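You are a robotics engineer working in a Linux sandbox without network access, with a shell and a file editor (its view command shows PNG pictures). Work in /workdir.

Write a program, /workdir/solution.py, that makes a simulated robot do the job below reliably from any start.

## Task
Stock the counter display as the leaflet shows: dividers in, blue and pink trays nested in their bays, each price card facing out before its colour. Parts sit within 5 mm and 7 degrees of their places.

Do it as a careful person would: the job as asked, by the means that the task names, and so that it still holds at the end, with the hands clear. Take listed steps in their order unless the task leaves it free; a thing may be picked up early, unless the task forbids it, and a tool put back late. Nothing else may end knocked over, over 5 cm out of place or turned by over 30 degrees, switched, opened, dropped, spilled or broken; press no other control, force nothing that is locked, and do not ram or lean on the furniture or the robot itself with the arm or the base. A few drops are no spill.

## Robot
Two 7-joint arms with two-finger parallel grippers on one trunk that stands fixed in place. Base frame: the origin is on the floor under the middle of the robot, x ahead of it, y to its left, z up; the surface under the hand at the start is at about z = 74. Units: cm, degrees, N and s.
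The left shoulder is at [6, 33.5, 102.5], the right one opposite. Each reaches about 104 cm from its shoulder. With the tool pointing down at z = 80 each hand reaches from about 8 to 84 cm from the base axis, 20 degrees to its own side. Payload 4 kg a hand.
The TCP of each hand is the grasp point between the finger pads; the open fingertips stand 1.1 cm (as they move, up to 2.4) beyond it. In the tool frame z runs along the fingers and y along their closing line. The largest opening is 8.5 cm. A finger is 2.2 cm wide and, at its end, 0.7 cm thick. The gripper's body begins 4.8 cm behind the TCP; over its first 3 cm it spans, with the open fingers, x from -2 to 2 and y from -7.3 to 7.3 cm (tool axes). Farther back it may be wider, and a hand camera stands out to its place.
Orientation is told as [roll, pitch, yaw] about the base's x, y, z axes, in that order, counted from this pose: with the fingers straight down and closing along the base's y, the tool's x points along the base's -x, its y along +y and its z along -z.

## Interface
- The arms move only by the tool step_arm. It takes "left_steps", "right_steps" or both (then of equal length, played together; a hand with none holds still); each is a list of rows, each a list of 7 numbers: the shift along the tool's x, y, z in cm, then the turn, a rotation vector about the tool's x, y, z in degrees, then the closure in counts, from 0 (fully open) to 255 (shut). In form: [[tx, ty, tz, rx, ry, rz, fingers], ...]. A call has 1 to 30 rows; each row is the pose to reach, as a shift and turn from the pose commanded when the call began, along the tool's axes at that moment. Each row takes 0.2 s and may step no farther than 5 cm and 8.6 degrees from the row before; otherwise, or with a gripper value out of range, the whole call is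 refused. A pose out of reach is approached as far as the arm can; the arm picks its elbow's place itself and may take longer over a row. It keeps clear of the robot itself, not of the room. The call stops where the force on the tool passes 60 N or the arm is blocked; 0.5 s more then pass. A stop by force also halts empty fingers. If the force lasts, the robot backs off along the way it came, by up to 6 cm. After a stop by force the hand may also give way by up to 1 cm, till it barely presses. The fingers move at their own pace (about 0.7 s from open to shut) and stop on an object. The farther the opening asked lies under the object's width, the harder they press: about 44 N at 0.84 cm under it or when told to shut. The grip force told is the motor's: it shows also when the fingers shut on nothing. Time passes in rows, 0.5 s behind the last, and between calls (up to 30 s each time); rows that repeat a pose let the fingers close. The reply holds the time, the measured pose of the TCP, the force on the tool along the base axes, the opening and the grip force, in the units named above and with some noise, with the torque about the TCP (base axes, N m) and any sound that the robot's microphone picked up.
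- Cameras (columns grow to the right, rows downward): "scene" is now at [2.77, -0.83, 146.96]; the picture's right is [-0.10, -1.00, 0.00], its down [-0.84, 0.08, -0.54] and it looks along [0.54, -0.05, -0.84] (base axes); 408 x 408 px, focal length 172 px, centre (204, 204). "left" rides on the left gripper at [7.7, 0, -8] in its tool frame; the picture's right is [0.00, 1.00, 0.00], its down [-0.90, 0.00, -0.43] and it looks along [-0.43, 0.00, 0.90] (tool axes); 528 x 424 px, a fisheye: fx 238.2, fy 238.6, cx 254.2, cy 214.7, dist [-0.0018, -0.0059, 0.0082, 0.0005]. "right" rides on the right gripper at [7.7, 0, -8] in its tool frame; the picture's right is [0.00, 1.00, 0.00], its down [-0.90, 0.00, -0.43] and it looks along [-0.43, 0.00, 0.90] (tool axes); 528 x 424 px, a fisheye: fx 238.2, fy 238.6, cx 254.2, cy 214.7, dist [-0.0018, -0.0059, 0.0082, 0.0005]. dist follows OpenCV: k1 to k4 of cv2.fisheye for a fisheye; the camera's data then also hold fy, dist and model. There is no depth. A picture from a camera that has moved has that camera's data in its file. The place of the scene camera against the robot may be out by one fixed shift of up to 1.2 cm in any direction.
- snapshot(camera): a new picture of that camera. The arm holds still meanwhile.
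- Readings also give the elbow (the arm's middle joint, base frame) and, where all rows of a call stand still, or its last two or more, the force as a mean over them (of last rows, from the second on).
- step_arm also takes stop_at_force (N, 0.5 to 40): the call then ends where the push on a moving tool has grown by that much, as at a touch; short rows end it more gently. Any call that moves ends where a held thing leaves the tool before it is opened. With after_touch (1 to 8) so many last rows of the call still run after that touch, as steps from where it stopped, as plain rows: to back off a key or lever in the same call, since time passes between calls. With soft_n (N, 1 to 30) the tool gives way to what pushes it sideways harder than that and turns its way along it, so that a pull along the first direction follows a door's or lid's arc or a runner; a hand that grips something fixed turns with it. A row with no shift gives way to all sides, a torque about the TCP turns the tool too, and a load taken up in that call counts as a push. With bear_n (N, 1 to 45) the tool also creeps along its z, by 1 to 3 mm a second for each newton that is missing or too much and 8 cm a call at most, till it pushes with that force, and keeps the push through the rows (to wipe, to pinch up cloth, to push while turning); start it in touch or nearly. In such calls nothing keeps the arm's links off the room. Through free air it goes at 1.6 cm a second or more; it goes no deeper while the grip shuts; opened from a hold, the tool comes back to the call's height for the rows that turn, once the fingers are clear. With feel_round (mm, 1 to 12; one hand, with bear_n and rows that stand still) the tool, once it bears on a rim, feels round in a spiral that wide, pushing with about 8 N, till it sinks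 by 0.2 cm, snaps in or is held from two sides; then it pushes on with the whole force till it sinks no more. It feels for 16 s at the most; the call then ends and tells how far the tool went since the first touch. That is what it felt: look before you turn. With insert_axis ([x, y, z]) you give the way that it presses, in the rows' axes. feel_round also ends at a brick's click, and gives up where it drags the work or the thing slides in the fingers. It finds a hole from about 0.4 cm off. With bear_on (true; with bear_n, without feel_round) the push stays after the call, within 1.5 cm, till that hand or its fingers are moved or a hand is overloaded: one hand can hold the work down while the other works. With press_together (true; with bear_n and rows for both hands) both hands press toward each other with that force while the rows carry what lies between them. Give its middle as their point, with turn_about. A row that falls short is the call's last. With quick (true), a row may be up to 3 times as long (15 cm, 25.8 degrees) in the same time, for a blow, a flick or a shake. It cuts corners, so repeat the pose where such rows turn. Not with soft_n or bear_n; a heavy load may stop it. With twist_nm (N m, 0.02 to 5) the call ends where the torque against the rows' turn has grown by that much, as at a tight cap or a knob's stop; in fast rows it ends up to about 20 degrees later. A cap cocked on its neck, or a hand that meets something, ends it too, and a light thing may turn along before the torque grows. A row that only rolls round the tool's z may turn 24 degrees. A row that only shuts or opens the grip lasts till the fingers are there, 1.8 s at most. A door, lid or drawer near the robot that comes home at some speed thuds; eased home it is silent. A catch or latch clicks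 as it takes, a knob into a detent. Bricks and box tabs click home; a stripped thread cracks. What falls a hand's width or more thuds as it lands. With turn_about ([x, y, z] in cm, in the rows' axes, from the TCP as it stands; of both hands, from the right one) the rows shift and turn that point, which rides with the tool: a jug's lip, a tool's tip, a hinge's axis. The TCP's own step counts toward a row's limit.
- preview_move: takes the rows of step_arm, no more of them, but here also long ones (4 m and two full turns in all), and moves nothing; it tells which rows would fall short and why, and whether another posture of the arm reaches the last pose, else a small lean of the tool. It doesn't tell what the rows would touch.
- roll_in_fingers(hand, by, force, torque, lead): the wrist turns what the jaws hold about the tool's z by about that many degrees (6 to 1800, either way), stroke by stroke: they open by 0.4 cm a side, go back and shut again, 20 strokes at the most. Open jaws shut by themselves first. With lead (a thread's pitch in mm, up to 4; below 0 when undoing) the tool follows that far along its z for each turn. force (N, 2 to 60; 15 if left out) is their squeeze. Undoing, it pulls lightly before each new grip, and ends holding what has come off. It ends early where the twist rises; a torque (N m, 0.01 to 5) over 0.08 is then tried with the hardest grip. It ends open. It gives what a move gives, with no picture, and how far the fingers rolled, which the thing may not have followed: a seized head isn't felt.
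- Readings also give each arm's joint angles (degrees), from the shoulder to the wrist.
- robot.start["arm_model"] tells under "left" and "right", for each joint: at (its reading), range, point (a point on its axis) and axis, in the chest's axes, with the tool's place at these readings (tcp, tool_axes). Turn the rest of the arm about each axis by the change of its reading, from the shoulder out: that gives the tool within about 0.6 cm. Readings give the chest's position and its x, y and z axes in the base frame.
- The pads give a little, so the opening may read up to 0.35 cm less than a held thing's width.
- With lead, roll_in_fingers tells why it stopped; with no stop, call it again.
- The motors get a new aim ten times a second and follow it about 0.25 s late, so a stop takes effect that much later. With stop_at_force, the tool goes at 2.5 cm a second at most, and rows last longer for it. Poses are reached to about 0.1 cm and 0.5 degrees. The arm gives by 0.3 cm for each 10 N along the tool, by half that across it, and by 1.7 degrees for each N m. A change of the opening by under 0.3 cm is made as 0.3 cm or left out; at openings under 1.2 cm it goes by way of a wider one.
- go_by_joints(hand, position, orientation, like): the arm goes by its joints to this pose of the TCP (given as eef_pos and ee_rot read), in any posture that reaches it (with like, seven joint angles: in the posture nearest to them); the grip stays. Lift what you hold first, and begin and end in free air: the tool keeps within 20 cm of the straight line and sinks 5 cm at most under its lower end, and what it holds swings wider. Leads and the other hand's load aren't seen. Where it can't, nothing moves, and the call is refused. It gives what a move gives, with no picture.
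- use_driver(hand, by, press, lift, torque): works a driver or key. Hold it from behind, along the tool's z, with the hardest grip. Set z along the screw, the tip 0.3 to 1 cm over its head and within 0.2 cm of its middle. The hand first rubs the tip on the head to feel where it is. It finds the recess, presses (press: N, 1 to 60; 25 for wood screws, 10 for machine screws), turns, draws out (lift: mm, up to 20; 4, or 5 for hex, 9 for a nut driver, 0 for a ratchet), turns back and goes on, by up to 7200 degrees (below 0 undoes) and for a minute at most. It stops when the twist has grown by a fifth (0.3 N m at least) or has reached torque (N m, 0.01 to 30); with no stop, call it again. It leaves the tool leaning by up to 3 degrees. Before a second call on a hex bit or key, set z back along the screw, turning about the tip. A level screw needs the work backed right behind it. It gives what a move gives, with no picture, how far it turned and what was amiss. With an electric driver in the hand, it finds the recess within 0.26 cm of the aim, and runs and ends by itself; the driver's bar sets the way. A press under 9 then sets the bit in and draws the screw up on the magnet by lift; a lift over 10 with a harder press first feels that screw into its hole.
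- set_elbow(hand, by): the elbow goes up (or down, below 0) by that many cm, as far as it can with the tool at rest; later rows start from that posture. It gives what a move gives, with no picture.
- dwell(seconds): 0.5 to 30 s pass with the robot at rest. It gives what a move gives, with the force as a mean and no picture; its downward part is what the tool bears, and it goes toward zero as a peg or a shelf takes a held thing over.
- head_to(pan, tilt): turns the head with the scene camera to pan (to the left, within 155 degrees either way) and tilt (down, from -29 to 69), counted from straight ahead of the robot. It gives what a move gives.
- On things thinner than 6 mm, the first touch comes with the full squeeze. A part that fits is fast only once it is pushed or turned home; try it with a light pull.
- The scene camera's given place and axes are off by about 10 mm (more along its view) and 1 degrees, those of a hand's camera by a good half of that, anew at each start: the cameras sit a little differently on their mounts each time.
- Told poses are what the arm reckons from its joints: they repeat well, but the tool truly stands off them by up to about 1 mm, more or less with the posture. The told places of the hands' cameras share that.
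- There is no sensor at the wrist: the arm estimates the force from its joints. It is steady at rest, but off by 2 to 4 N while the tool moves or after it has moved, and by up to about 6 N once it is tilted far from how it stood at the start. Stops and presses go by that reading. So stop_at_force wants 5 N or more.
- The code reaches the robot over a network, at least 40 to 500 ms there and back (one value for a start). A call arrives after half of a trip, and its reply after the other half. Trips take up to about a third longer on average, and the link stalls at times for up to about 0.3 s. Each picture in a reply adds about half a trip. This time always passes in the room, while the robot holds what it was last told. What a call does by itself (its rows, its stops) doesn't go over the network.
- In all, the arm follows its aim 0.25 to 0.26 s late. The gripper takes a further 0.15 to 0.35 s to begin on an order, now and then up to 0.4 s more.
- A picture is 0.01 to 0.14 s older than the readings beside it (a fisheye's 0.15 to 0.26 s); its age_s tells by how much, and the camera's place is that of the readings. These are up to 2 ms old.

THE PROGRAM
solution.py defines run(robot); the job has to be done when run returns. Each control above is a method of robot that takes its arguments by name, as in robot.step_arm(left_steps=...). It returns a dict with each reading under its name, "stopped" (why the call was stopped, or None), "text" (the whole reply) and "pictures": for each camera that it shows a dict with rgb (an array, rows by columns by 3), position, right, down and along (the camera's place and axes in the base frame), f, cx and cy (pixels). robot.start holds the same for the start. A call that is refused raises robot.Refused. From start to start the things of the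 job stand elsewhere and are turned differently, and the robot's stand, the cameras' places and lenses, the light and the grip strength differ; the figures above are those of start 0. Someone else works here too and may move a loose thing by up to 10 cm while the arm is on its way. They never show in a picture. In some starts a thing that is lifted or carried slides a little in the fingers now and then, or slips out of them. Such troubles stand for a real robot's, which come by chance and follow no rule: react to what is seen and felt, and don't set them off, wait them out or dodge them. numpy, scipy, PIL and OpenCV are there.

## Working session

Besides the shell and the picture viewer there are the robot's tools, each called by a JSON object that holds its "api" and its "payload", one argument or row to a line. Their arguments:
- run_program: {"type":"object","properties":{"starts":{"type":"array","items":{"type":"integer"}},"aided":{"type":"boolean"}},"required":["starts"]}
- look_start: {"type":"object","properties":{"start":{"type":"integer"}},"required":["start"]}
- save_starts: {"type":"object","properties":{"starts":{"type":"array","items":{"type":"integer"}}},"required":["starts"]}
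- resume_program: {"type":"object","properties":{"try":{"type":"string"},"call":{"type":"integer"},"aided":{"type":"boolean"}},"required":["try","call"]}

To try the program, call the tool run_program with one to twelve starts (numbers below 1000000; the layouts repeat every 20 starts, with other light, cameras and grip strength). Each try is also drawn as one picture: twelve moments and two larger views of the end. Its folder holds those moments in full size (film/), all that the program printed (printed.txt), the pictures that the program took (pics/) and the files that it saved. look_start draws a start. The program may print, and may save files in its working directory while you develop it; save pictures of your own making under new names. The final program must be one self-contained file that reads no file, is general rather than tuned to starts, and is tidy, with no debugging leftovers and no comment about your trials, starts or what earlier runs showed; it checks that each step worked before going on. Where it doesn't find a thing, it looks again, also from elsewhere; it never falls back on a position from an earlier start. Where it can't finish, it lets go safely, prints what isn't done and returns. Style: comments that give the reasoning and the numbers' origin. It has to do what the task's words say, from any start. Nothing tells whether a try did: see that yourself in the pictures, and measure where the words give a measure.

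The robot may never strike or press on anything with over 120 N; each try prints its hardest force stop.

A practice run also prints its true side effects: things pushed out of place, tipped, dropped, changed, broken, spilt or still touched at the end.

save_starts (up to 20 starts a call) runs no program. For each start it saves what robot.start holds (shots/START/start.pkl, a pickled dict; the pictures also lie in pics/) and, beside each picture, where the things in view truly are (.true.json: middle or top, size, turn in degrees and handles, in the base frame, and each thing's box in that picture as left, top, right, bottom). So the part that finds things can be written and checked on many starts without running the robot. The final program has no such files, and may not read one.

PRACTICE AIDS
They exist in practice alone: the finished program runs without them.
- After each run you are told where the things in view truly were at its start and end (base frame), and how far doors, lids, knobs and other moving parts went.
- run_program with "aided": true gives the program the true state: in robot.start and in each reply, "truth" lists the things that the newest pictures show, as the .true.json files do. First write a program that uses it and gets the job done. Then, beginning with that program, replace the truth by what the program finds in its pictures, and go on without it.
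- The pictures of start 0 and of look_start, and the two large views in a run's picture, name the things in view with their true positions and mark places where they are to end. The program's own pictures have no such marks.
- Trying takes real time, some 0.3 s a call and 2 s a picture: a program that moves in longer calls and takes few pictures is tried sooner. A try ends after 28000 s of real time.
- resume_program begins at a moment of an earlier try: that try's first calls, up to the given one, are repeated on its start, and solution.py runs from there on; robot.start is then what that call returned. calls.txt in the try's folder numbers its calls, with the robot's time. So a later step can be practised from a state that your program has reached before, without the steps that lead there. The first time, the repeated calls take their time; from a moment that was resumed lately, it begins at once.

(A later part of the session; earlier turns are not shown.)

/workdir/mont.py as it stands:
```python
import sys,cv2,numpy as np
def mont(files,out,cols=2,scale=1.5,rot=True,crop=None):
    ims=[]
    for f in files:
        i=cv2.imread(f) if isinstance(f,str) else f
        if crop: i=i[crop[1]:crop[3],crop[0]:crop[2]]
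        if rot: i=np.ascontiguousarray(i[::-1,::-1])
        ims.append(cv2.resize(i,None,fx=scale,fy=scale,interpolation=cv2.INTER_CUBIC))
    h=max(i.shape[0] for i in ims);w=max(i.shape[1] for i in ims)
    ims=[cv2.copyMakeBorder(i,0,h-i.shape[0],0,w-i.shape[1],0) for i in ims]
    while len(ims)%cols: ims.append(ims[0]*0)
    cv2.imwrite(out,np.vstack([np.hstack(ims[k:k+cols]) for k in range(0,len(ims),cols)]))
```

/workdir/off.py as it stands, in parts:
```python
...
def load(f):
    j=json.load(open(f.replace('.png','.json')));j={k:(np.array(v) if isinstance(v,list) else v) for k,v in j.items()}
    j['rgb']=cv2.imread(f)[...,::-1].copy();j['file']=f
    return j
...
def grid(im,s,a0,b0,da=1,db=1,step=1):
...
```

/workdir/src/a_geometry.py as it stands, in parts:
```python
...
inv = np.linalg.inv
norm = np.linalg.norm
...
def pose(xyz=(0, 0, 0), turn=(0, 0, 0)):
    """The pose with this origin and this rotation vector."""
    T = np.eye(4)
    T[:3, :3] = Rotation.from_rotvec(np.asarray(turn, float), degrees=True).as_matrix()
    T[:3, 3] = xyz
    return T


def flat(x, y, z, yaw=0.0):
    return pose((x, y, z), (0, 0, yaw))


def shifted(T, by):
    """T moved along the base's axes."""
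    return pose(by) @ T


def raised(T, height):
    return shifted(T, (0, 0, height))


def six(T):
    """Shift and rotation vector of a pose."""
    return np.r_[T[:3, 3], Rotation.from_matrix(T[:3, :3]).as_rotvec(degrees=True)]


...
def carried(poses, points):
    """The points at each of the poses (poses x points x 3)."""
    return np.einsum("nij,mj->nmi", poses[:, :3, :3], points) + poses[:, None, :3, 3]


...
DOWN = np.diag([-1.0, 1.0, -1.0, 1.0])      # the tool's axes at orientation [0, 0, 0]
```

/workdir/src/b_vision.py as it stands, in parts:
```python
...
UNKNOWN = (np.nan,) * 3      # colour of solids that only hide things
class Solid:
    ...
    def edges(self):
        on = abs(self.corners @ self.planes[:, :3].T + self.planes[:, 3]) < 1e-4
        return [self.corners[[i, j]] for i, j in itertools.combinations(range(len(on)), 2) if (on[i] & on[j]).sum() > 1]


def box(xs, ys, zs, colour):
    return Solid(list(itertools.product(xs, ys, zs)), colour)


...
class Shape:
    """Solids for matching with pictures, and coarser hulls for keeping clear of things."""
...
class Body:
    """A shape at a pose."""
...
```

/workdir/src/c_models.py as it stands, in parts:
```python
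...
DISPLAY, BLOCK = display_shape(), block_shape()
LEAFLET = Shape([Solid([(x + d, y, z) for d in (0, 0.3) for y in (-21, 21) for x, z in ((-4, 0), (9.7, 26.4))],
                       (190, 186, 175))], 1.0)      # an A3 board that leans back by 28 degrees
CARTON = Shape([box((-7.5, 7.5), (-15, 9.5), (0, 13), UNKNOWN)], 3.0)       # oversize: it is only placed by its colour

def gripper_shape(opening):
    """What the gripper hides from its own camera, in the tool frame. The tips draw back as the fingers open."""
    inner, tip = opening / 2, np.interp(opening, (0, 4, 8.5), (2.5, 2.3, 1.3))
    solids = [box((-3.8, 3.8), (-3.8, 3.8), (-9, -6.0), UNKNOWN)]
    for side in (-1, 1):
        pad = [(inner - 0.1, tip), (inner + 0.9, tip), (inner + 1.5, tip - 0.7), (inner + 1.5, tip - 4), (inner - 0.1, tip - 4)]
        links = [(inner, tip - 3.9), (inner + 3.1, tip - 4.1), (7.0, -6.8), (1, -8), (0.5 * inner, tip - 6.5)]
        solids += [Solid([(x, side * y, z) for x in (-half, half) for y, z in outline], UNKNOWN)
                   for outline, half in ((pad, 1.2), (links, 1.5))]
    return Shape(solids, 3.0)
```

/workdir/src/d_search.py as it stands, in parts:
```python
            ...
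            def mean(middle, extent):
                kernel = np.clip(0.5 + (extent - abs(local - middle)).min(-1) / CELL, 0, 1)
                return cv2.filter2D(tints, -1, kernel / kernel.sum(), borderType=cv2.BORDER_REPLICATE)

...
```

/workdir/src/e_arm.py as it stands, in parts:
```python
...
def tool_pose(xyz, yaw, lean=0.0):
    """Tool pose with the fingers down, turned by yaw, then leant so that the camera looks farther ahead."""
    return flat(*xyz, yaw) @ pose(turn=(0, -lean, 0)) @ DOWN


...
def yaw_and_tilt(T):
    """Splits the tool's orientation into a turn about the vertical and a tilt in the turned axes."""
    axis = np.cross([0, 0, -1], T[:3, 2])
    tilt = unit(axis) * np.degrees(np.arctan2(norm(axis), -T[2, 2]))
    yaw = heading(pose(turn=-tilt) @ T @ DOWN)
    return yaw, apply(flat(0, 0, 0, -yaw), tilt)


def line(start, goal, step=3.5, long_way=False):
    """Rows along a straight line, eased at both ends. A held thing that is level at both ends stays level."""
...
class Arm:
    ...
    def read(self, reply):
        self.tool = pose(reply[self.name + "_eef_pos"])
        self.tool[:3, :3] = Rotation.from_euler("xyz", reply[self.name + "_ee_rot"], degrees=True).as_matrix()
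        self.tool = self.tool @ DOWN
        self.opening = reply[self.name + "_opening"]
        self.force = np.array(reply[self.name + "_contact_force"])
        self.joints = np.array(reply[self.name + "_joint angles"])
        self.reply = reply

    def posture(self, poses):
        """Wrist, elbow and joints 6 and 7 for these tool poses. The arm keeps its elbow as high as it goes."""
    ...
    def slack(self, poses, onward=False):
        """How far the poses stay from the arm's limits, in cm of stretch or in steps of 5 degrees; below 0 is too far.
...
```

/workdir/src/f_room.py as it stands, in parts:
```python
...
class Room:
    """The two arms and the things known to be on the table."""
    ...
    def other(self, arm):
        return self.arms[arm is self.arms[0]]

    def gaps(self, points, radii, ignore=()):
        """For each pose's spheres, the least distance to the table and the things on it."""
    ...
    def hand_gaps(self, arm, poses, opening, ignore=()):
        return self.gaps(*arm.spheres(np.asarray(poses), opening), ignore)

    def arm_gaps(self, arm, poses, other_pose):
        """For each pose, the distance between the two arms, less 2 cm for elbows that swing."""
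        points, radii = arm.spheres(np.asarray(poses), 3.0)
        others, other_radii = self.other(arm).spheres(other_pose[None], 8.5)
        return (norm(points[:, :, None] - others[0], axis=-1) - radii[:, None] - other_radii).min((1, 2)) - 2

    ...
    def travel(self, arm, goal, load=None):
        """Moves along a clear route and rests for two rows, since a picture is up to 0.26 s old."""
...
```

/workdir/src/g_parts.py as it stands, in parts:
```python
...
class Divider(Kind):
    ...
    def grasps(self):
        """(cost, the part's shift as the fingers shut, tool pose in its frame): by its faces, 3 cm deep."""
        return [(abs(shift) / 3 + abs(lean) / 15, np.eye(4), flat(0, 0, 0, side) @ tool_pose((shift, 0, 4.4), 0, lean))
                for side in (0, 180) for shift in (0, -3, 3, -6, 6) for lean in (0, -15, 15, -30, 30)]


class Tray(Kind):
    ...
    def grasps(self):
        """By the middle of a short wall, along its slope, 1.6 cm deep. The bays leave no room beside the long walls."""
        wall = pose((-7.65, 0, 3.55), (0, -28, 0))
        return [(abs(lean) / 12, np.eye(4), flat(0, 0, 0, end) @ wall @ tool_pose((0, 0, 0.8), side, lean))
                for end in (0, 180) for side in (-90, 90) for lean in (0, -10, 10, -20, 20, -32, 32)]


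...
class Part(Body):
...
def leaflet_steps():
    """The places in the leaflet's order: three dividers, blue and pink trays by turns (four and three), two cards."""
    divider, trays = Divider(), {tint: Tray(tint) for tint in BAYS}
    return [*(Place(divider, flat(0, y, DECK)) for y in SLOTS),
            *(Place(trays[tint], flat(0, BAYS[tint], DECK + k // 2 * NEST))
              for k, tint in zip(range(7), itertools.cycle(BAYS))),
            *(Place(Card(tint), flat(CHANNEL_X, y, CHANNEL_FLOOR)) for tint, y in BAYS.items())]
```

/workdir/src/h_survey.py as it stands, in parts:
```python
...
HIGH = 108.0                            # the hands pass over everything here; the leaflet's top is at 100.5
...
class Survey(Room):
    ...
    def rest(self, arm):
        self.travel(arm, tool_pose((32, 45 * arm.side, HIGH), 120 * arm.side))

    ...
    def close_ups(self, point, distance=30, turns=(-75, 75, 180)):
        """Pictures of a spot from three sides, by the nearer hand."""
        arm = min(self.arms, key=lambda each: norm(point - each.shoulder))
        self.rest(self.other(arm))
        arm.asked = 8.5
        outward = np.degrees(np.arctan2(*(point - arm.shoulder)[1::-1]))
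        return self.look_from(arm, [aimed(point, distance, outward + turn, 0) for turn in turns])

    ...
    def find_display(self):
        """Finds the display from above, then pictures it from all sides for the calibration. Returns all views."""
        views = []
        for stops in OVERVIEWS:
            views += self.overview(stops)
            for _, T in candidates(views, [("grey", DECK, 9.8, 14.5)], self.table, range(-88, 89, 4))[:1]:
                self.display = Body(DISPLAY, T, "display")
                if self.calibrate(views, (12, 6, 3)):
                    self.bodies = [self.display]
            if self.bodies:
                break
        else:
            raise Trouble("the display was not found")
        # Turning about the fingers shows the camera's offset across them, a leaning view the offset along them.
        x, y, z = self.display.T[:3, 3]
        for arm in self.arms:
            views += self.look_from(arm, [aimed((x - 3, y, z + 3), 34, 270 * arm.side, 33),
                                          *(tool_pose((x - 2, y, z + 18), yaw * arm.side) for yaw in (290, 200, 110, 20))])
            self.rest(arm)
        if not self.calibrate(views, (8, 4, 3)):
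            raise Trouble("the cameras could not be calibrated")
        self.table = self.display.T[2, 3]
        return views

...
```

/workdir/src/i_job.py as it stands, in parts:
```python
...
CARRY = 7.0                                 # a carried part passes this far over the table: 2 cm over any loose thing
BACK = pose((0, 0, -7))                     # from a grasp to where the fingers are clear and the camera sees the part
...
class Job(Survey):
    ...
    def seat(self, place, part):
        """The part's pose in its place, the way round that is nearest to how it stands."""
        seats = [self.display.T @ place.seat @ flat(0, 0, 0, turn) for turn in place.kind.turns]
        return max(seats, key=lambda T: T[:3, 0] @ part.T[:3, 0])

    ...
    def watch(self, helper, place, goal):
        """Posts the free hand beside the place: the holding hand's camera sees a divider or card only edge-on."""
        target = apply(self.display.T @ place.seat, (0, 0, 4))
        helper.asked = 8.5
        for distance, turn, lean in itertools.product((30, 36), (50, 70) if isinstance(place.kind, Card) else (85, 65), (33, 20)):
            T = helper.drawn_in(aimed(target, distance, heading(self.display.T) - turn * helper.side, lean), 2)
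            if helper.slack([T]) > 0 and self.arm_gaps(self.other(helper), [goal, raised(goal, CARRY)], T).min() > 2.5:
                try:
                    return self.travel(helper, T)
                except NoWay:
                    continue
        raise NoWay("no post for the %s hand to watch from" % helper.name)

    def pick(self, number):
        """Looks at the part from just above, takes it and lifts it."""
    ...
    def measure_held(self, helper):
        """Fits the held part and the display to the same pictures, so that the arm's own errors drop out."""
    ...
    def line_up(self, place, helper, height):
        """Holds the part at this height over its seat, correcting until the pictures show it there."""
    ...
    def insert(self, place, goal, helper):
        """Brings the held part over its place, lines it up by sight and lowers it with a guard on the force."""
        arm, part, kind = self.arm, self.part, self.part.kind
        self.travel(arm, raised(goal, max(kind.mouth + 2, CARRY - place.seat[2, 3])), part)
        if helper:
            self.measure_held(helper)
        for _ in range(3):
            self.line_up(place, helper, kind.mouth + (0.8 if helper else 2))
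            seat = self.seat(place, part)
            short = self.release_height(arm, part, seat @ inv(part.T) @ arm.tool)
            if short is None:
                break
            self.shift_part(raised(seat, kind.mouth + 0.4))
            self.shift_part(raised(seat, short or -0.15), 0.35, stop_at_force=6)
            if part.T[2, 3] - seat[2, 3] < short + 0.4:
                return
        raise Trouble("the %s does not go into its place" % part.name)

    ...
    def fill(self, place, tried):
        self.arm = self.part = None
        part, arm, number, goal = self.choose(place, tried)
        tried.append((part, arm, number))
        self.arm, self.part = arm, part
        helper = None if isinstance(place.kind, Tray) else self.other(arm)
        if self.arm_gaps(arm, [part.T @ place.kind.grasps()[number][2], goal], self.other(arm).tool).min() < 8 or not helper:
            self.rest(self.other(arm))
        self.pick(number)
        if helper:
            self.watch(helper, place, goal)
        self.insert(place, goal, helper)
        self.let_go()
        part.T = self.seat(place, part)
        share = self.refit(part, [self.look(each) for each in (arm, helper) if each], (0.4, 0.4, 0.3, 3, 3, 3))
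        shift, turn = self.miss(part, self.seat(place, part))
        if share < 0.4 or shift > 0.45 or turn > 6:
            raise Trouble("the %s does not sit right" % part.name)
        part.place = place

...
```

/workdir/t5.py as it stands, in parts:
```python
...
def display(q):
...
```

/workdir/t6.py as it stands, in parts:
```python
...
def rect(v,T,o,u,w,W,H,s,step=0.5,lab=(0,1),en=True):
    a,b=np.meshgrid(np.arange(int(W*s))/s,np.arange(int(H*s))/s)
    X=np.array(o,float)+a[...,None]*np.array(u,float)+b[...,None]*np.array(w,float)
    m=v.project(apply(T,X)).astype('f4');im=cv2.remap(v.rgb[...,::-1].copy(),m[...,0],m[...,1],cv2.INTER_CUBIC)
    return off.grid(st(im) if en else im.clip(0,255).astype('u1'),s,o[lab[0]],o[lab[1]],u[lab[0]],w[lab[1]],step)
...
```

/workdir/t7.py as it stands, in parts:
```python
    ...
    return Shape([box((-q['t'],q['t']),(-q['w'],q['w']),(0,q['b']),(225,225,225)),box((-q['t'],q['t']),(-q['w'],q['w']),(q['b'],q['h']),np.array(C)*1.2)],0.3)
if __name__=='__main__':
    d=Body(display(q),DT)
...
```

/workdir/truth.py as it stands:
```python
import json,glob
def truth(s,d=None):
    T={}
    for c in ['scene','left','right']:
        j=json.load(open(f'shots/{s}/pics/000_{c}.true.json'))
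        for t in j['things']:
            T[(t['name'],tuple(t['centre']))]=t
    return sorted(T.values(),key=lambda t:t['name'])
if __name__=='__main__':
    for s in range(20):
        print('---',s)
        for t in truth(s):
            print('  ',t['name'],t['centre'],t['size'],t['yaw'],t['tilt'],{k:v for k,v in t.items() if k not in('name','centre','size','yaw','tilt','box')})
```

View /workdir/runs/010_start1/film.png

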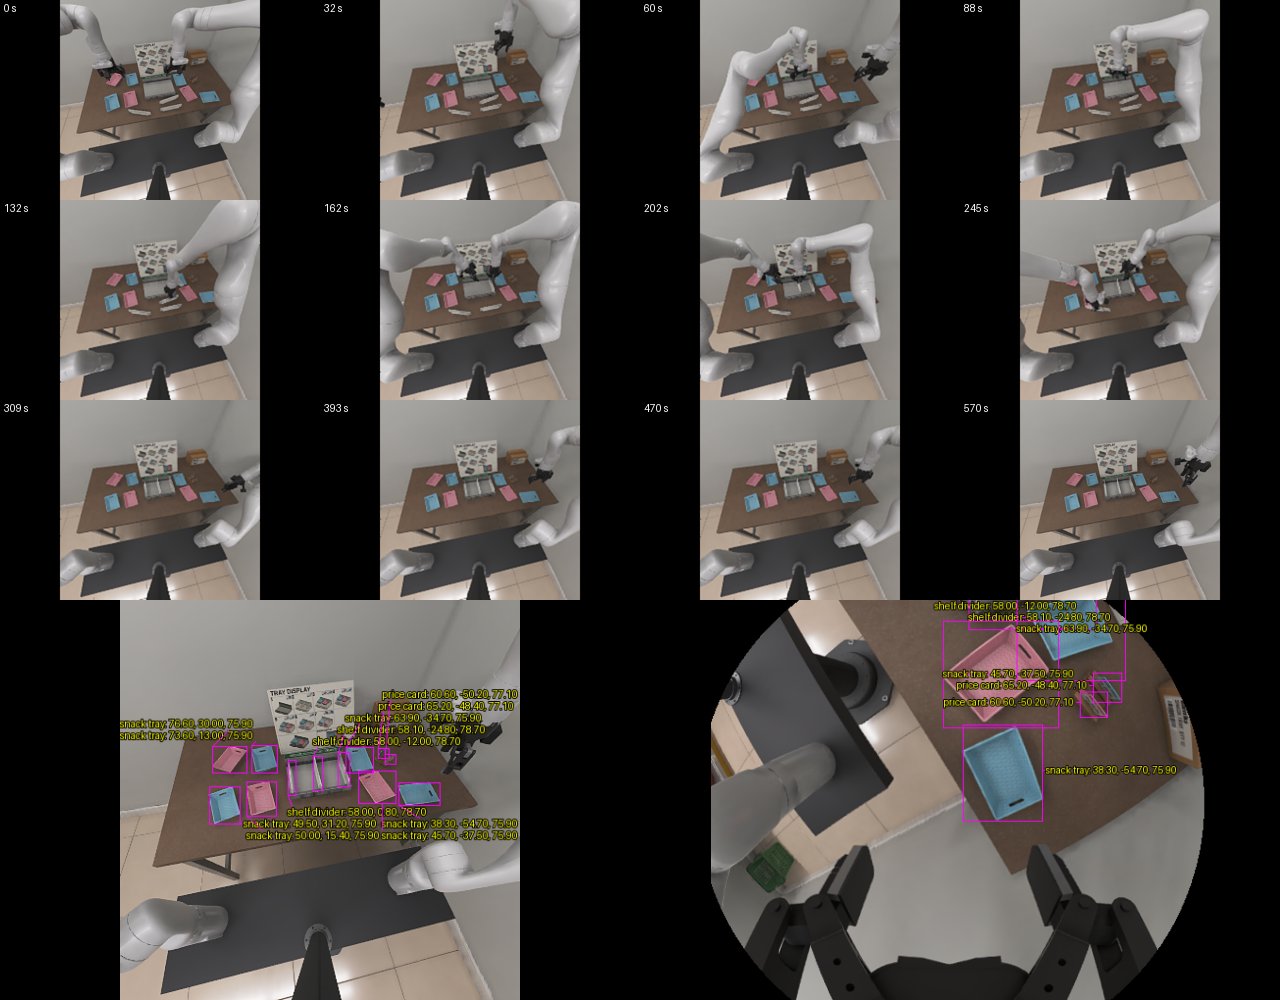

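```bash
cd /workdir && python3 - <<'E'
from mont import mont
mont([f'shots/{s}/pics/000_scene.png' for s in range(20)],'v/a.png',5,0.72,False)
E
cat off.py
```

```text
"offline tools: load pictures, fisheye, SIFT bundle adjustment"
import json,glob,cv2,numpy as np,pickle
from scipy.spatial.transform import Rotation as Rot
from scipy.optimize import least_squares
np.set_printoptions(precision=3,suppress=True,linewidth=160)
def load(f):
    j=json.load(open(f.replace('.png','.json')));j={k:(np.array(v) if isinstance(v,list) else v) for k,v in j.items()}
    j['rgb']=cv2.imread(f)[...,::-1].copy();j['file']=f
    return j
def pose(p,c=None):
    R=np.array([p['right'],p['down'],p['along']]).T
    U,_,V=np.linalg.svd(R);R=U@V;t=np.array(p['position'],float)
    if c is not None:
        t=t+R@c[:3];R=R@Rot.from_rotvec(c[3:6],degrees=True).as_matrix()
    return R,t
def proj(p,X,c=None):
    R,t=pose(p,c);Y=(np.asarray(X)-t)@R
    if 'dist' not in p: return np.stack([p['f']*Y[...,0]/Y[...,2]+p['cx'],p['f']*Y[...,1]/Y[...,2]+p['cy']],-1)
    r=np.hypot(Y[...,0],Y[...,1])+1e-12;th=np.arctan2(r,Y[...,2]);k=p['dist'];t2=th*th
    d=th*(1+t2*(k[0]+t2*(k[1]+t2*(k[2]+t2*k[3]))))/r
    return np.stack([p['f']*d*Y[...,0]+p['cx'],p['fy']*d*Y[...,1]+p['cy']],-1)
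def camray(p,uv):
    uv=np.asarray(uv,float);x=(uv[...,0]-p['cx'])/p['f'];y=(uv[...,1]-p['cy'])/p['fy'];d=np.hypot(x,y)+1e-12;th=d.copy();k=p['dist']
    for _ in range(8):
        t2=th*th;th=d/(1+t2*(k[0]+t2*(k[1]+t2*(k[2]+t2*k[3]))))
    return np.stack([np.sin(th)*x/d,np.sin(th)*y/d,np.cos(th)],-1)
def ray(p,uv,c=None):
    R,t=pose(p,c);return t,camray(p,uv)@R.T
def rect(p,c,o,u,v,w,h,s):
    "picture resampled on the plane o+a*u+b*v, a in 0..w, b in 0..h, s px per cm"
    a,b=np.meshgrid(np.arange(int(w*s))/s,np.arange(int(h*s))/s)
    X=np.array(o,float)+a[...,None]*np.array(u,float)+b[...,None]*np.array(v,float)
    m=proj(p,X,c).astype('f4');return cv2.remap(p['rgb'][...,::-1].copy(),m[...,0],m[...,1],cv2.INTER_CUBIC)
def grid(im,s,a0,b0,da=1,db=1,step=1):
    im=im.copy();h,w=im.shape[:2]
    for k in np.arange(0,w/s,step):
        x=int(round(k*s));cv2.line(im,(x,0),(x,8),(0,255,255),1);cv2.putText(im,'%g'%round(a0+da*k,2),(x+2,20),0,0.4,(0,255,255),1)
        for j in np.arange(0,h/s,step): cv2.drawMarker(im,(x,int(round(j*s))),(0,255,255),0,3,1)
    for k in np.arange(0,h/s,step):
        y=int(round(k*s));cv2.putText(im,'%g'%round(b0+db*k,2),(2,y+4),0,0.4,(0,255,255),1)
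    return im
```

View /workdir/v/a.png

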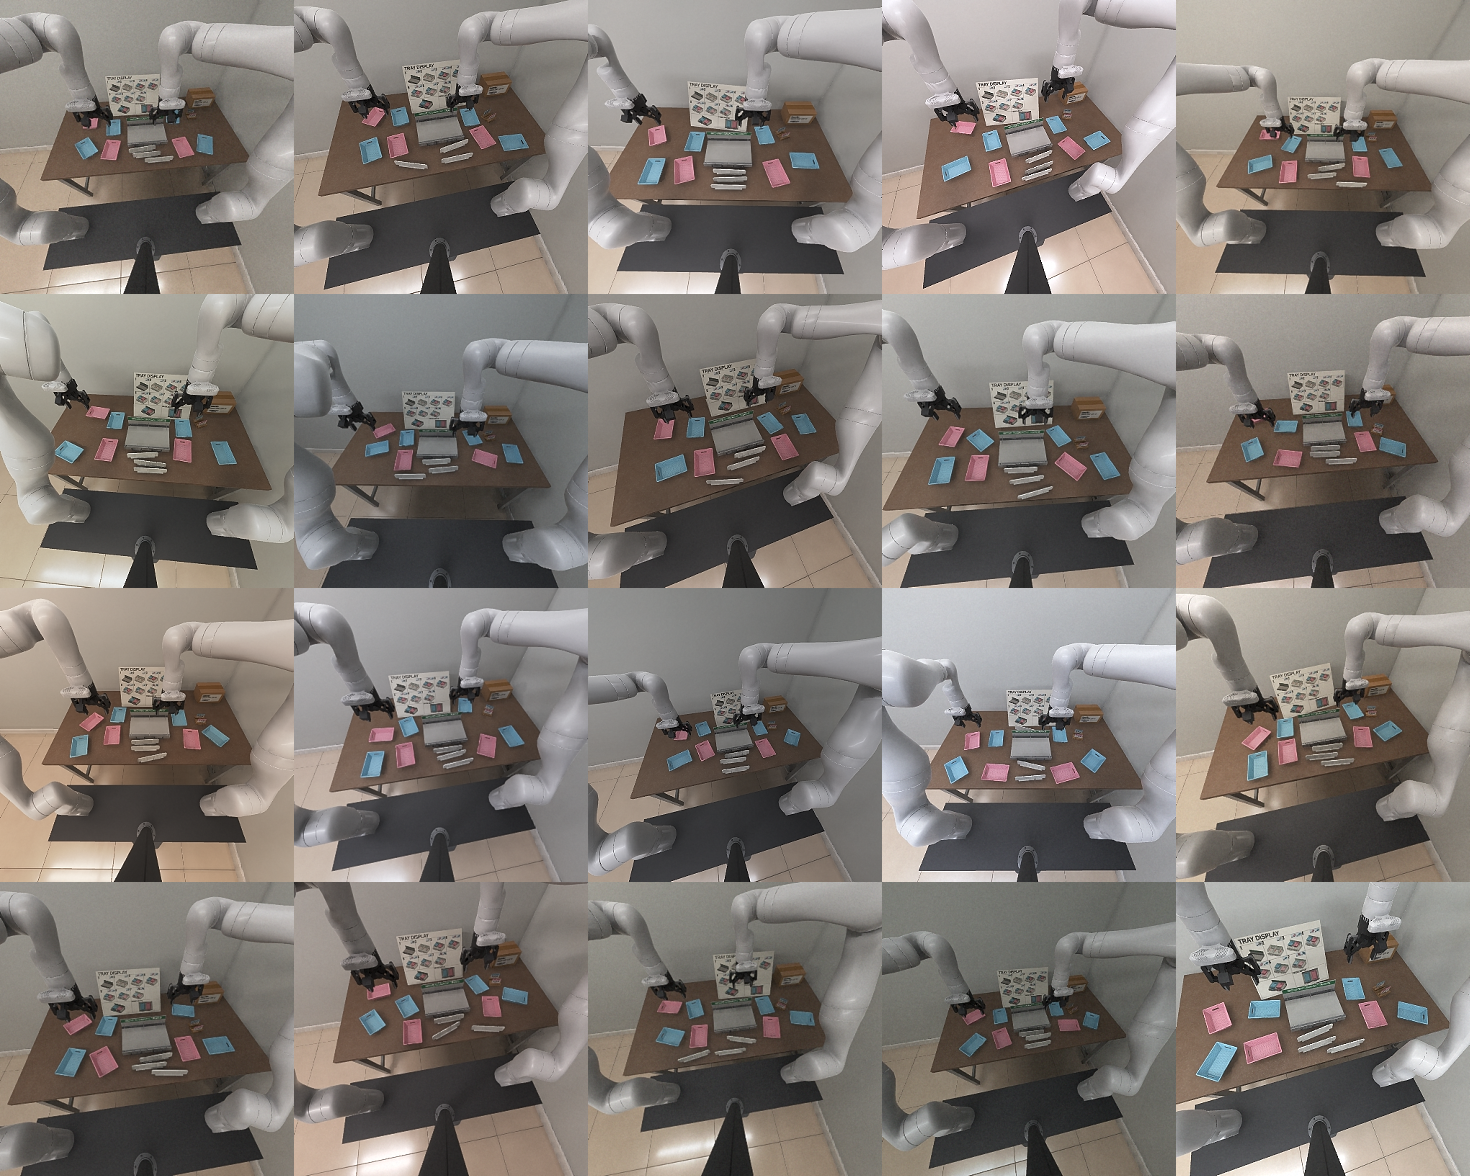

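```bash
cd /workdir && cat > t16.py <<'E'
from dev import *
ims=[]
for s in (1,2,3,7,10,12,17,19):
    p=off.load(f'shots/{s}/pics/000_scene.png');D=[t for t in truth(s) if 'display' in t['name']][0]['centre']
    print(s,D)
    a=off.rect(p,None,(D[0]+60,D[1]+100,74),(0,-1,0),(-1,0,0),200,120,1.8)
    b=off.rect(p,None,(D[0]+30,D[1]+40,0),(0,-1,0),(-1,0,0),200,120,1.8)
    ims+=[off.grid(a,1.8,100,60,-1,-1,20),off.grid(b,1.8,40,30,-1,-1,20)]
mont(ims,'v/a.png',4,1,False)
for s in range(20):
    T=truth(s);D=np.array([t for t in T if 'display' in t['name']][0]['centre']);P=np.array([t['centre'] for t in T if 'tray' in t['name'] or 'divider' in t['name'] or 'card' in t['name']])-D
    print(s,D[:2],P.min(0)[:2],P.max(0)[:2])
E
python3 t16.py
```

```text
1 [57.7, -12.0, 79.0]
2 [47.7, 3.0, 79.0]
3 [47.7, -17.0, 79.0]
7 [47.7, -17.0, 79.0]
10 [57.7, -2.0, 79.0]
12 [57.7, -12.0, 79.0]
17 [47.7, -7.0, 79.0]
19 [47.7, -12.0, 79.0]
0 [62.7 -7. ] [-22.8 -40.3] [19.8 43.7]
1 [ 57.7 -12. ] [-22.8 -42.7] [18.9 43.2]
2 [47.7  3. ] [-22.3 -46.1] [18.4 49.4]
3 [ 47.7 -17. ] [-25.9 -45.6] [24.2 48.3]
4 [57.7 -2. ] [-26.5 -47.3] [17.1 46.5]
5 [52.7  3. ] [-23.5 -46.8] [19.3 48.1]
6 [62.7  3. ] [-24.2 -52.6] [14.8 44.3]
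7 [ 47.7 -17. ] [-25.5 -44. ] [18.4 42.2]
8 [47.7 -2. ] [-25.8 -47.6] [13.1 45.7]
9 [62.7 -7. ] [-23.8 -43. ] [20.4 48.5]
10 [57.7 -2. ] [-25.2 -45.9] [10.9 46.9]
11 [ 52.7 -12. ] [-24.5 -44.3] [22.8 46. ]
12 [ 57.7 -12. ] [-25.7 -48.5] [17.  41.9]
13 [52.7 -2. ] [-23.  -42.4] [17.3 48.3]
14 [ 57.7 -12. ] [-24.4 -41.9] [12.6 42.4]
15 [52.7 -7. ] [-23.8 -42.2] [19.6 43.4]
16 [ 57.7 -12. ] [-24.6 -46.1] [16.9 47.5]
17 [47.7 -7. ] [-24.2 -46.8] [16.1 46. ]
18 [ 62.7 -12. ] [-23.8 -47.7] [10.9 45.1]
19 [ 47.7 -12. ] [-24.5 -49.9] [ 7.1 48.6]
```

View /workdir/v/a.png

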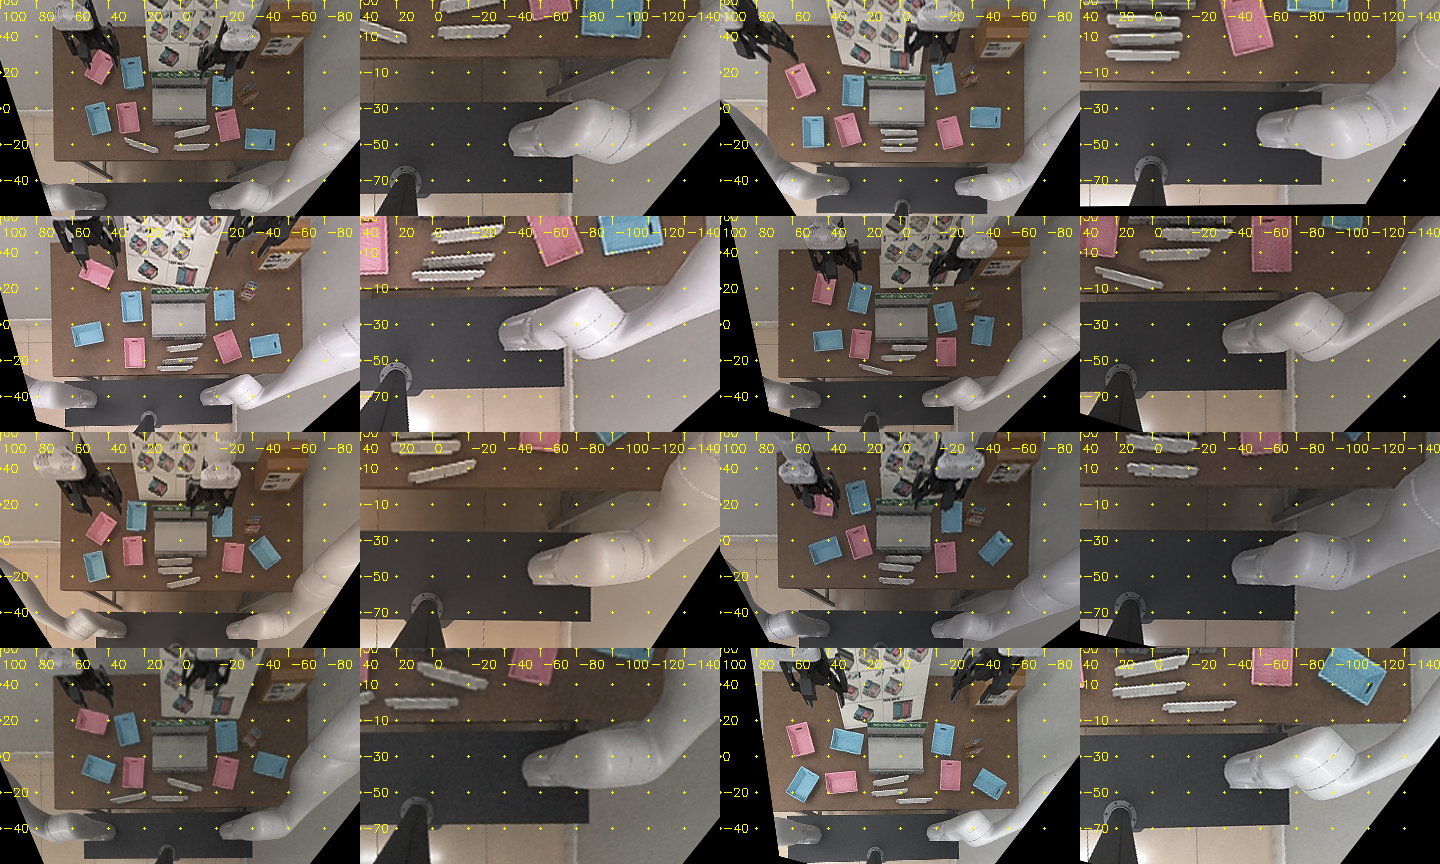

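```bash
cd /workdir && python3 - <<'E'
p='src/c_models.py'; s=open(p).read()
s=s.replace('''

def gripper_shape''','''# The display stands in the middle of a table in a corner of the room; the arms keep inside its right and back edges.
WALLS = Shape([box((-90, 60), (-99, -68), (0, 99), UNKNOWN), box((43, 60), (-99, 99), (0, 99), UNKNOWN)], 50.0)


def gripper_shape''')
open(p,'w').write(s)
p='src/h_survey.py'; s=open(p).read()
s=s.replace("self.bodies = [self.display]\n",'self.bodies = [self.display, Body(WALLS, self.display.T, "walls")]\n')
open(p,'w').write(s)
E
cat > mock.py <<'E'
"planner test without pictures: perfect arm, true poses"
from dev import *
import sys,re
class Robot:
    class Refused(Exception): pass
    def __init__(s,n):
        s.start=pickle.load(open(f'shots/{n}/start.pkl','rb'));s.state={k:v for k,v in s.start.items() if k!='pictures'};s.rows=0;s.calls=0
    def step_arm(s,**k):
        for arm in s.job.arms:
            rows=k.get(arm.name+'_steps')
            if not rows: continue
            P=np.array([arm.sent@pose(r[:3],r[3:6]) for r in rows]);Q=np.array([arm.sent,*P])
            for a,b in zip(Q,Q[1:]):
                d=six(inv(a)@b)
                assert norm(d[:3])<=5 and norm(d[3:])<=8.6,d
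            j7=np.unwrap([arm.joints[6],*arm.posture(P)[3]],period=360)[-1];T=P[-1];n=arm.name
            s.state[n+'_eef_pos']=T[:3,3];s.state[n+'_ee_rot']=Rotation.from_matrix((T@DOWN)[:3,:3]).as_euler('xyz',degrees=True)
            s.state[n+'_joint angles']=[0]*6+[float(np.clip(j7,-175,175))];s.state[n+'_opening']=arm.asked or 0.3
            s.rows+=len(rows);s.calls+=1
        return {**s.state,'stopped':None,'text':''}
def world(job,n,rng=None):
    T=truth(n);get=lambda k:[t for t in T if k in t['name']]
    D=get('display')[0]['centre'];job.display=Body(DISPLAY,flat(D[0]+.3,D[1],74),'display');job.bodies=[job.display,Body(WALLS,job.display.T,'walls')]
    L=get('leaflet');L=L[0] if L else dict(centre=(D[0]+30,D[1]+3,0),yaw=-90)
    job.bodies+=[Body(LEAFLET,flat(L['centre'][0],L['centre'][1],74,L['yaw']+90)@flat(-2.9,0,0),'leaflet'),Body(CARTON,job.display.T@flat(32,-47,0),'carton')]
    K={k.name:k for k in job.kinds};p=off.load(f'shots/{n}/pics/000_scene.png')
    for t in get('divider'): job.bodies.append(Part(K['divider'],flat(*t['centre'][:2],74,t['yaw'])))
    j=[t for t in json.load(open(f'shots/{n}/pics/000_scene.true.json'))['things'] if 'tray' in t['name']]
    assert len(j)==7
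    for i,t in enumerate(j): job.bodies.append(Part(K['blue tray' if i<4 else 'pink tray'],flat(*t['centre'][:2],74,t['yaw']+90)))
    j=[t for t in json.load(open(f'shots/{n}/pics/000_scene.true.json'))['things'] if 'card' in t['name']] 
    if len(j)<2: j=get('card')
    if len(j)<2: j=[dict(centre=(D[0]+12,D[1]-38),yaw=-90),dict(centre=(D[0]+7,D[1]-38),yaw=-90)];print('   (cards guessed)')
    for nm,t in zip(('blue card','pink card'),j): job.bodies.append(Part(K[nm],flat(*t['centre'][:2],74.8,t['yaw']+90)))
    job.bodies.append(Body(BLOCK,flat(*np.mean([t['centre'][:2] for t in j],0),74,j[0]['yaw']+90),'block'))
def make(n):
    r=Robot(n);job=Job(r);r.job=job;world(job,n)
    job.look=lambda arm:None;job.refit=lambda *a:1.0;job.measure_held=lambda *a:None
    return r,job
def go(n,verbose=False,change=None):
    r,job=make(n);out=[];t=time.time()
    if change: change(job)
    for arm in job.arms: job.rest(arm)
    for place in job.places:
        try:
            job.fill(place,tried:=[]);out.append(tried[-1][1].name[0]+str(tried[-1][2]))
        except Trouble as e:
            import traceback;tb=[f.name for f in traceback.extract_tb(e.__traceback__)][1:]
            out.append('FAIL %s %s %s'%(place.kind.name,tb,e));break
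    else:
        for arm in job.arms: job.rest(arm)
    print(n,' '.join(out),'| rows',r.rows,'calls',r.calls,'cpu %.0f'%(time.time()-t),flush=True)
    return job
if __name__=='__main__':
    for n in map(int,sys.argv[1:]) if sys.argv[1:] else range(20): go(n)
E
time python3 mock.py
```

```text
0 r0 FAIL divider ['fill', 'insert', 'travel', 'route'] no clear way for the right hand | rows 271 calls 24 cpu 1
1 r0 FAIL divider ['fill', 'insert', 'travel', 'route'] no clear way for the right hand | rows 271 calls 24 cpu 1
2 FAIL divider ['fill', 'insert', 'travel', 'route'] no clear way for the left hand | rows 145 calls 10 cpu 1
3 FAIL divider ['fill', 'insert', 'travel', 'route'] no clear way for the right hand | rows 113 calls 9 cpu 0
4 FAIL divider ['fill', 'insert', 'travel', 'route'] no clear way for the right hand | rows 118 calls 9 cpu 0
5 FAIL divider ['fill', 'insert', 'travel', 'route'] no clear way for the right hand | rows 145 calls 10 cpu 1
6 FAIL divider ['fill', 'insert', 'travel', 'route'] no clear way for the right hand | rows 138 calls 10 cpu 0
7 FAIL divider ['fill', 'insert', 'travel', 'route'] no clear way for the right hand | rows 119 calls 9 cpu 0
8 FAIL divider ['fill', 'insert', 'travel', 'route'] no clear way for the left hand | rows 122 calls 9 cpu 0
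9 FAIL divider ['fill', 'insert', 'travel', 'route'] no clear way for the right hand | rows 115 calls 9 cpu 0
10 r0 FAIL divider ['fill', 'insert', 'travel', 'route'] no clear way for the left hand | rows 257 calls 23 cpu 1
11 FAIL divider ['fill', 'insert', 'travel', 'route'] no clear way for the right hand | rows 124 calls 9 cpu 0
12 FAIL divider ['fill', 'insert', 'travel', 'route'] no clear way for the right hand | rows 116 calls 9 cpu 0
13 FAIL divider ['fill', 'insert', 'travel', 'route'] no clear way for the right hand | rows 138 calls 10 cpu 1
14 FAIL divider ['fill', 'insert', 'travel', 'route'] no clear way for the right hand | rows 126 calls 9 cpu 0
15 FAIL divider ['fill', 'insert', 'travel', 'route'] no clear way for the right hand | rows 126 calls 9 cpu 1
16 FAIL divider ['fill', 'insert', 'travel', 'route'] no clear way for the right hand | rows 116 calls 9 cpu 0
17 FAIL divider ['fill', 'insert', 'travel', 'route'] no clear way for the right hand | rows 119 calls 9 cpu 1
18 FAIL divider ['fill', 'insert', 'travel', 'route'] no clear way for the right hand | rows 115 calls 9 cpu 0
19 FAIL divider ['fill', 'insert', 'travel', 'route'] no clear way for the right hand | rows 116 calls 9 cpu 1
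real	0m11.955s
user	0m12.042s
sys	0m0.092s
```

```bash
cd /workdir && cat > t17.py <<'E'
from mock import *
import dev,mock
orig=Room.route
def route(self,arm,goal,load=None,margin=2.0):
    try: return orig(self,arm,goal,load,margin)
    except NoWay:
        P=np.array([arm.sent,*line(arm.sent,goal,2)]);held=[load] if load else []
        print('start',arm.sent[:3,3],yaw_and_tilt(arm.sent),'goal',goal[:3,3],yaw_and_tilt(goal),'other',self.other(arm).tool[:3,3],yaw_and_tilt(self.other(arm).tool))
        np.set_printoptions(precision=1)
        print('hand',self.hand_gaps(arm,P,1.8,held));print('arms',self.arm_gaps(arm,P,self.other(arm).tool))
        if load: print('load',self.gaps(carried(P@inv(arm.tool)@load.T,load.shape.outline),0,held))
        print('j6',arm.posture(P)[2]);print('j7',arm.posture(P)[3],arm.joints[6],arm.slack(P,True));raise
Room.route=route
for n in map(int,sys.argv[1:]): go(n)
E
python3 t17.py 2 4 | cut -c1-200
```

```text
start [29.6  1.3 85.4] (np.float64(-88.0), array([0., 0., 0.])) goal [48.  -9.8 85.4] (np.float64(0.0), array([0., 0., 0.])) other [ 46.713 -24.508  93.359] (np.float64(85.00000000000003), array([ -0.
hand [4.  4.  4.  4.  4.  4.  4.  4.  4.  5.1 5.3 5.3 5.3 5.3 5.3 5.3]
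arms [18.6 17.5 16.5 15.4 14.2 13.1 12.1 11.2 10.6  9.5  7.9  6.7  5.9  5.6  5.6  5.4]
load [2.9 2.  2.  2.  2.  2.  2.  2.  2.  2.  2.  2.  2.  2.1 1.1 0.1]
j6 [41.3 42.2 43.2 44.2 45.5 46.9 48.6 50.4 52.3 54.3 56.3 58.1 59.9 61.5 63.1 64.6]
j7 [-145.8 -149.5 -153.4 -157.9 -163.  -168.6 -174.9  178.4  171.6  164.8  158.4  152.4  147.1  142.4  138.1  134.1] -145.76159339051853 -9.174627778172766
2 FAIL divider ['fill', 'insert', 'travel', 'route', 'route'] no clear way for the left hand | rows 145 calls 10 cpu 1
start [43.1 -6.5 85.4] (np.float64(-79.0), array([0., 0., 0.])) goal [ 58.  -14.8  85.4] (np.float64(180.0), array([0., 0., 0.])) other [56.7 -0.1 93.4] (np.float64(-85.0), array([  0., -33.,   0.]))
hand [4.  4.3 4.7 5.1 5.6 5.6 5.6 5.6 5.6 5.3 5.3 5.3 5.3 5.3 5.3 5.3 5.3 5.3]
arms [ 1.2  0.7  0.3 -0.8 -2.1 -2.9 -3.5 -3.  -0.9  1.1  1.2  1.9  2.4  2.7  3.4  4.1  5.   5.4]
load [3.3 3.3 3.3 3.3 3.3 3.3 3.3 3.3 3.3 3.3 3.3 3.3 3.3 3.3 2.4 1.5 0.8 0.1]
j6 [47.  47.3 47.7 48.  48.5 49.  49.6 50.3 51.  51.8 52.6 53.4 54.2 55.  55.7 56.3 57.  57.6]
j7 [ 65.   61.5  57.8  53.7  49.2  44.2  38.7  32.8  26.5  20.2  13.8   7.8   2.1  -3.1  -7.9 -12.1 -16.  -19.8] 64.954265526112 7.0002592128015735
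4 FAIL divider ['fill', 'insert', 'travel', 'route', 'route'] no clear way for the right hand | rows 118 calls 9 cpu 0
```

```bash
cd /workdir && python3 - <<'E'
p='src/i_job.py'; s=open(p).read()
s=s.replace('''        self.travel(arm, raised(goal, max(kind.mouth + 2, CARRY - place.seat[2, 3])), part)
        if helper:
            self.measure_held(helper)
        for _ in range(3):
            self.line_up(place, helper, kind.mouth + (0.8 if helper else 2))''','''        # A divider ends 1.5 mm from the header, so it is first measured a little in front of its place.
        height = max(kind.mouth + 2, CARRY - place.seat[2, 3])
        self.travel(arm, shifted(goal, self.display.T[:3, :3] @ (-2.5, 0, height)), part)
        if helper:
            self.watch(helper, place, goal)
        self.measure_held(helper)
        for _ in range(3):
            self.line_up(place, helper, kind.mouth + 0.8)''')
s=s.replace('''        if self.arm_gaps(arm, [part.T @ place.kind.grasps()[number][2], goal], self.other(arm).tool).min() < 8 or not helper:
            self.rest(self.other(arm))
        self.pick(number)
        if helper:
            self.watch(helper, place, goal)
''','''        self.rest(self.other(arm))
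        self.pick(number)
''')
s=s.replace("self.arm_gaps(self.other(helper), [goal, raised(goal, CARRY)], T).min() > 2.5","self.arm_gaps(self.arm, [self.arm.tool, goal, goal @ BACK], T).min() > 2.5")
open(p,'w').write(s)
p='src/h_survey.py'; s=open(p).read()
s=s.replace('''        self.travel(arm, tool_pose((32, 45 * arm.side, HIGH), 120 * arm.side))''','''        aside = tool_pose((32, 45 * arm.side, HIGH), 120 * arm.side)
        if norm(six(inv(aside) @ arm.tool)) > 2:
            self.travel(arm, aside)''')
open(p,'w').write(s)
E
time python3 mock.py | cut -c1-220
```

```text
0 r0 r0 l25 l21 r16 r0 r2 r14 l22 r0 FAIL blue card ['fill', 'choose'] no blue card can be taken | rows 1347 calls 133 cpu 2
1 r0 r25 r25 l7 l7 l7 r13 r0 FAIL pink tray ['fill', 'choose'] no pink tray can be taken | rows 1039 calls 104 cpu 1Traceback (most recent call last):
  File "/workdir/mock.py", line 55, in <module>
    for n in map(int,sys.argv[1:]) if sys.argv[1:] else range(20): go(n)
                                                                   ~~^^^
  File "/workdir/mock.py", line 46, in go
    job.fill(place,tried:=[]);out.append(tried[-1][1].name[0]+str(tried[-1][2]))
    ~~~~~~~~^^^^^^^^^^^^^^^^^
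  File "src/i_job.py", line 158, in fill
    self.insert(place, goal, helper)
    ~~~~~~~~~~~^^^^^^^^^^^^^^^^^^^^^
  File "src/i_job.py", line 130, in insert
    self.travel(arm, shifted(goal, self.display.T[:3, :3] @ (-2.5, 0, height)), part)
    ~~~~~~~~~~~^^^^^^^^^^^^^^^^^^^^^^^^^^^^^^^^^^^^^^^^^^^^^^^^^^^^^^^^^^^^^^^^^^^^^^
  File "src/f_room.py", line 71, in travel
    done = arm.play(self.route(arm, goal, load), hold=2)
  File "src/e_arm.py", line 127, in play
    reply = self.robot.step_arm(**{self.name + "_steps": rows}, **options)
  File "/workdir/mock.py", line 15, in step_arm
    assert norm(d[:3])<=5 and norm(d[3:])<=8.6,d
           ^^^^^^^^^^^^^^^^^^^^^^^^^^^^^^^^^^^
AssertionError: [-0.961 -4.333 -2.372 -0.     0.06  -0.113]

real	0m4.844s
user	0m4.939s
sys	0m0.083s
```

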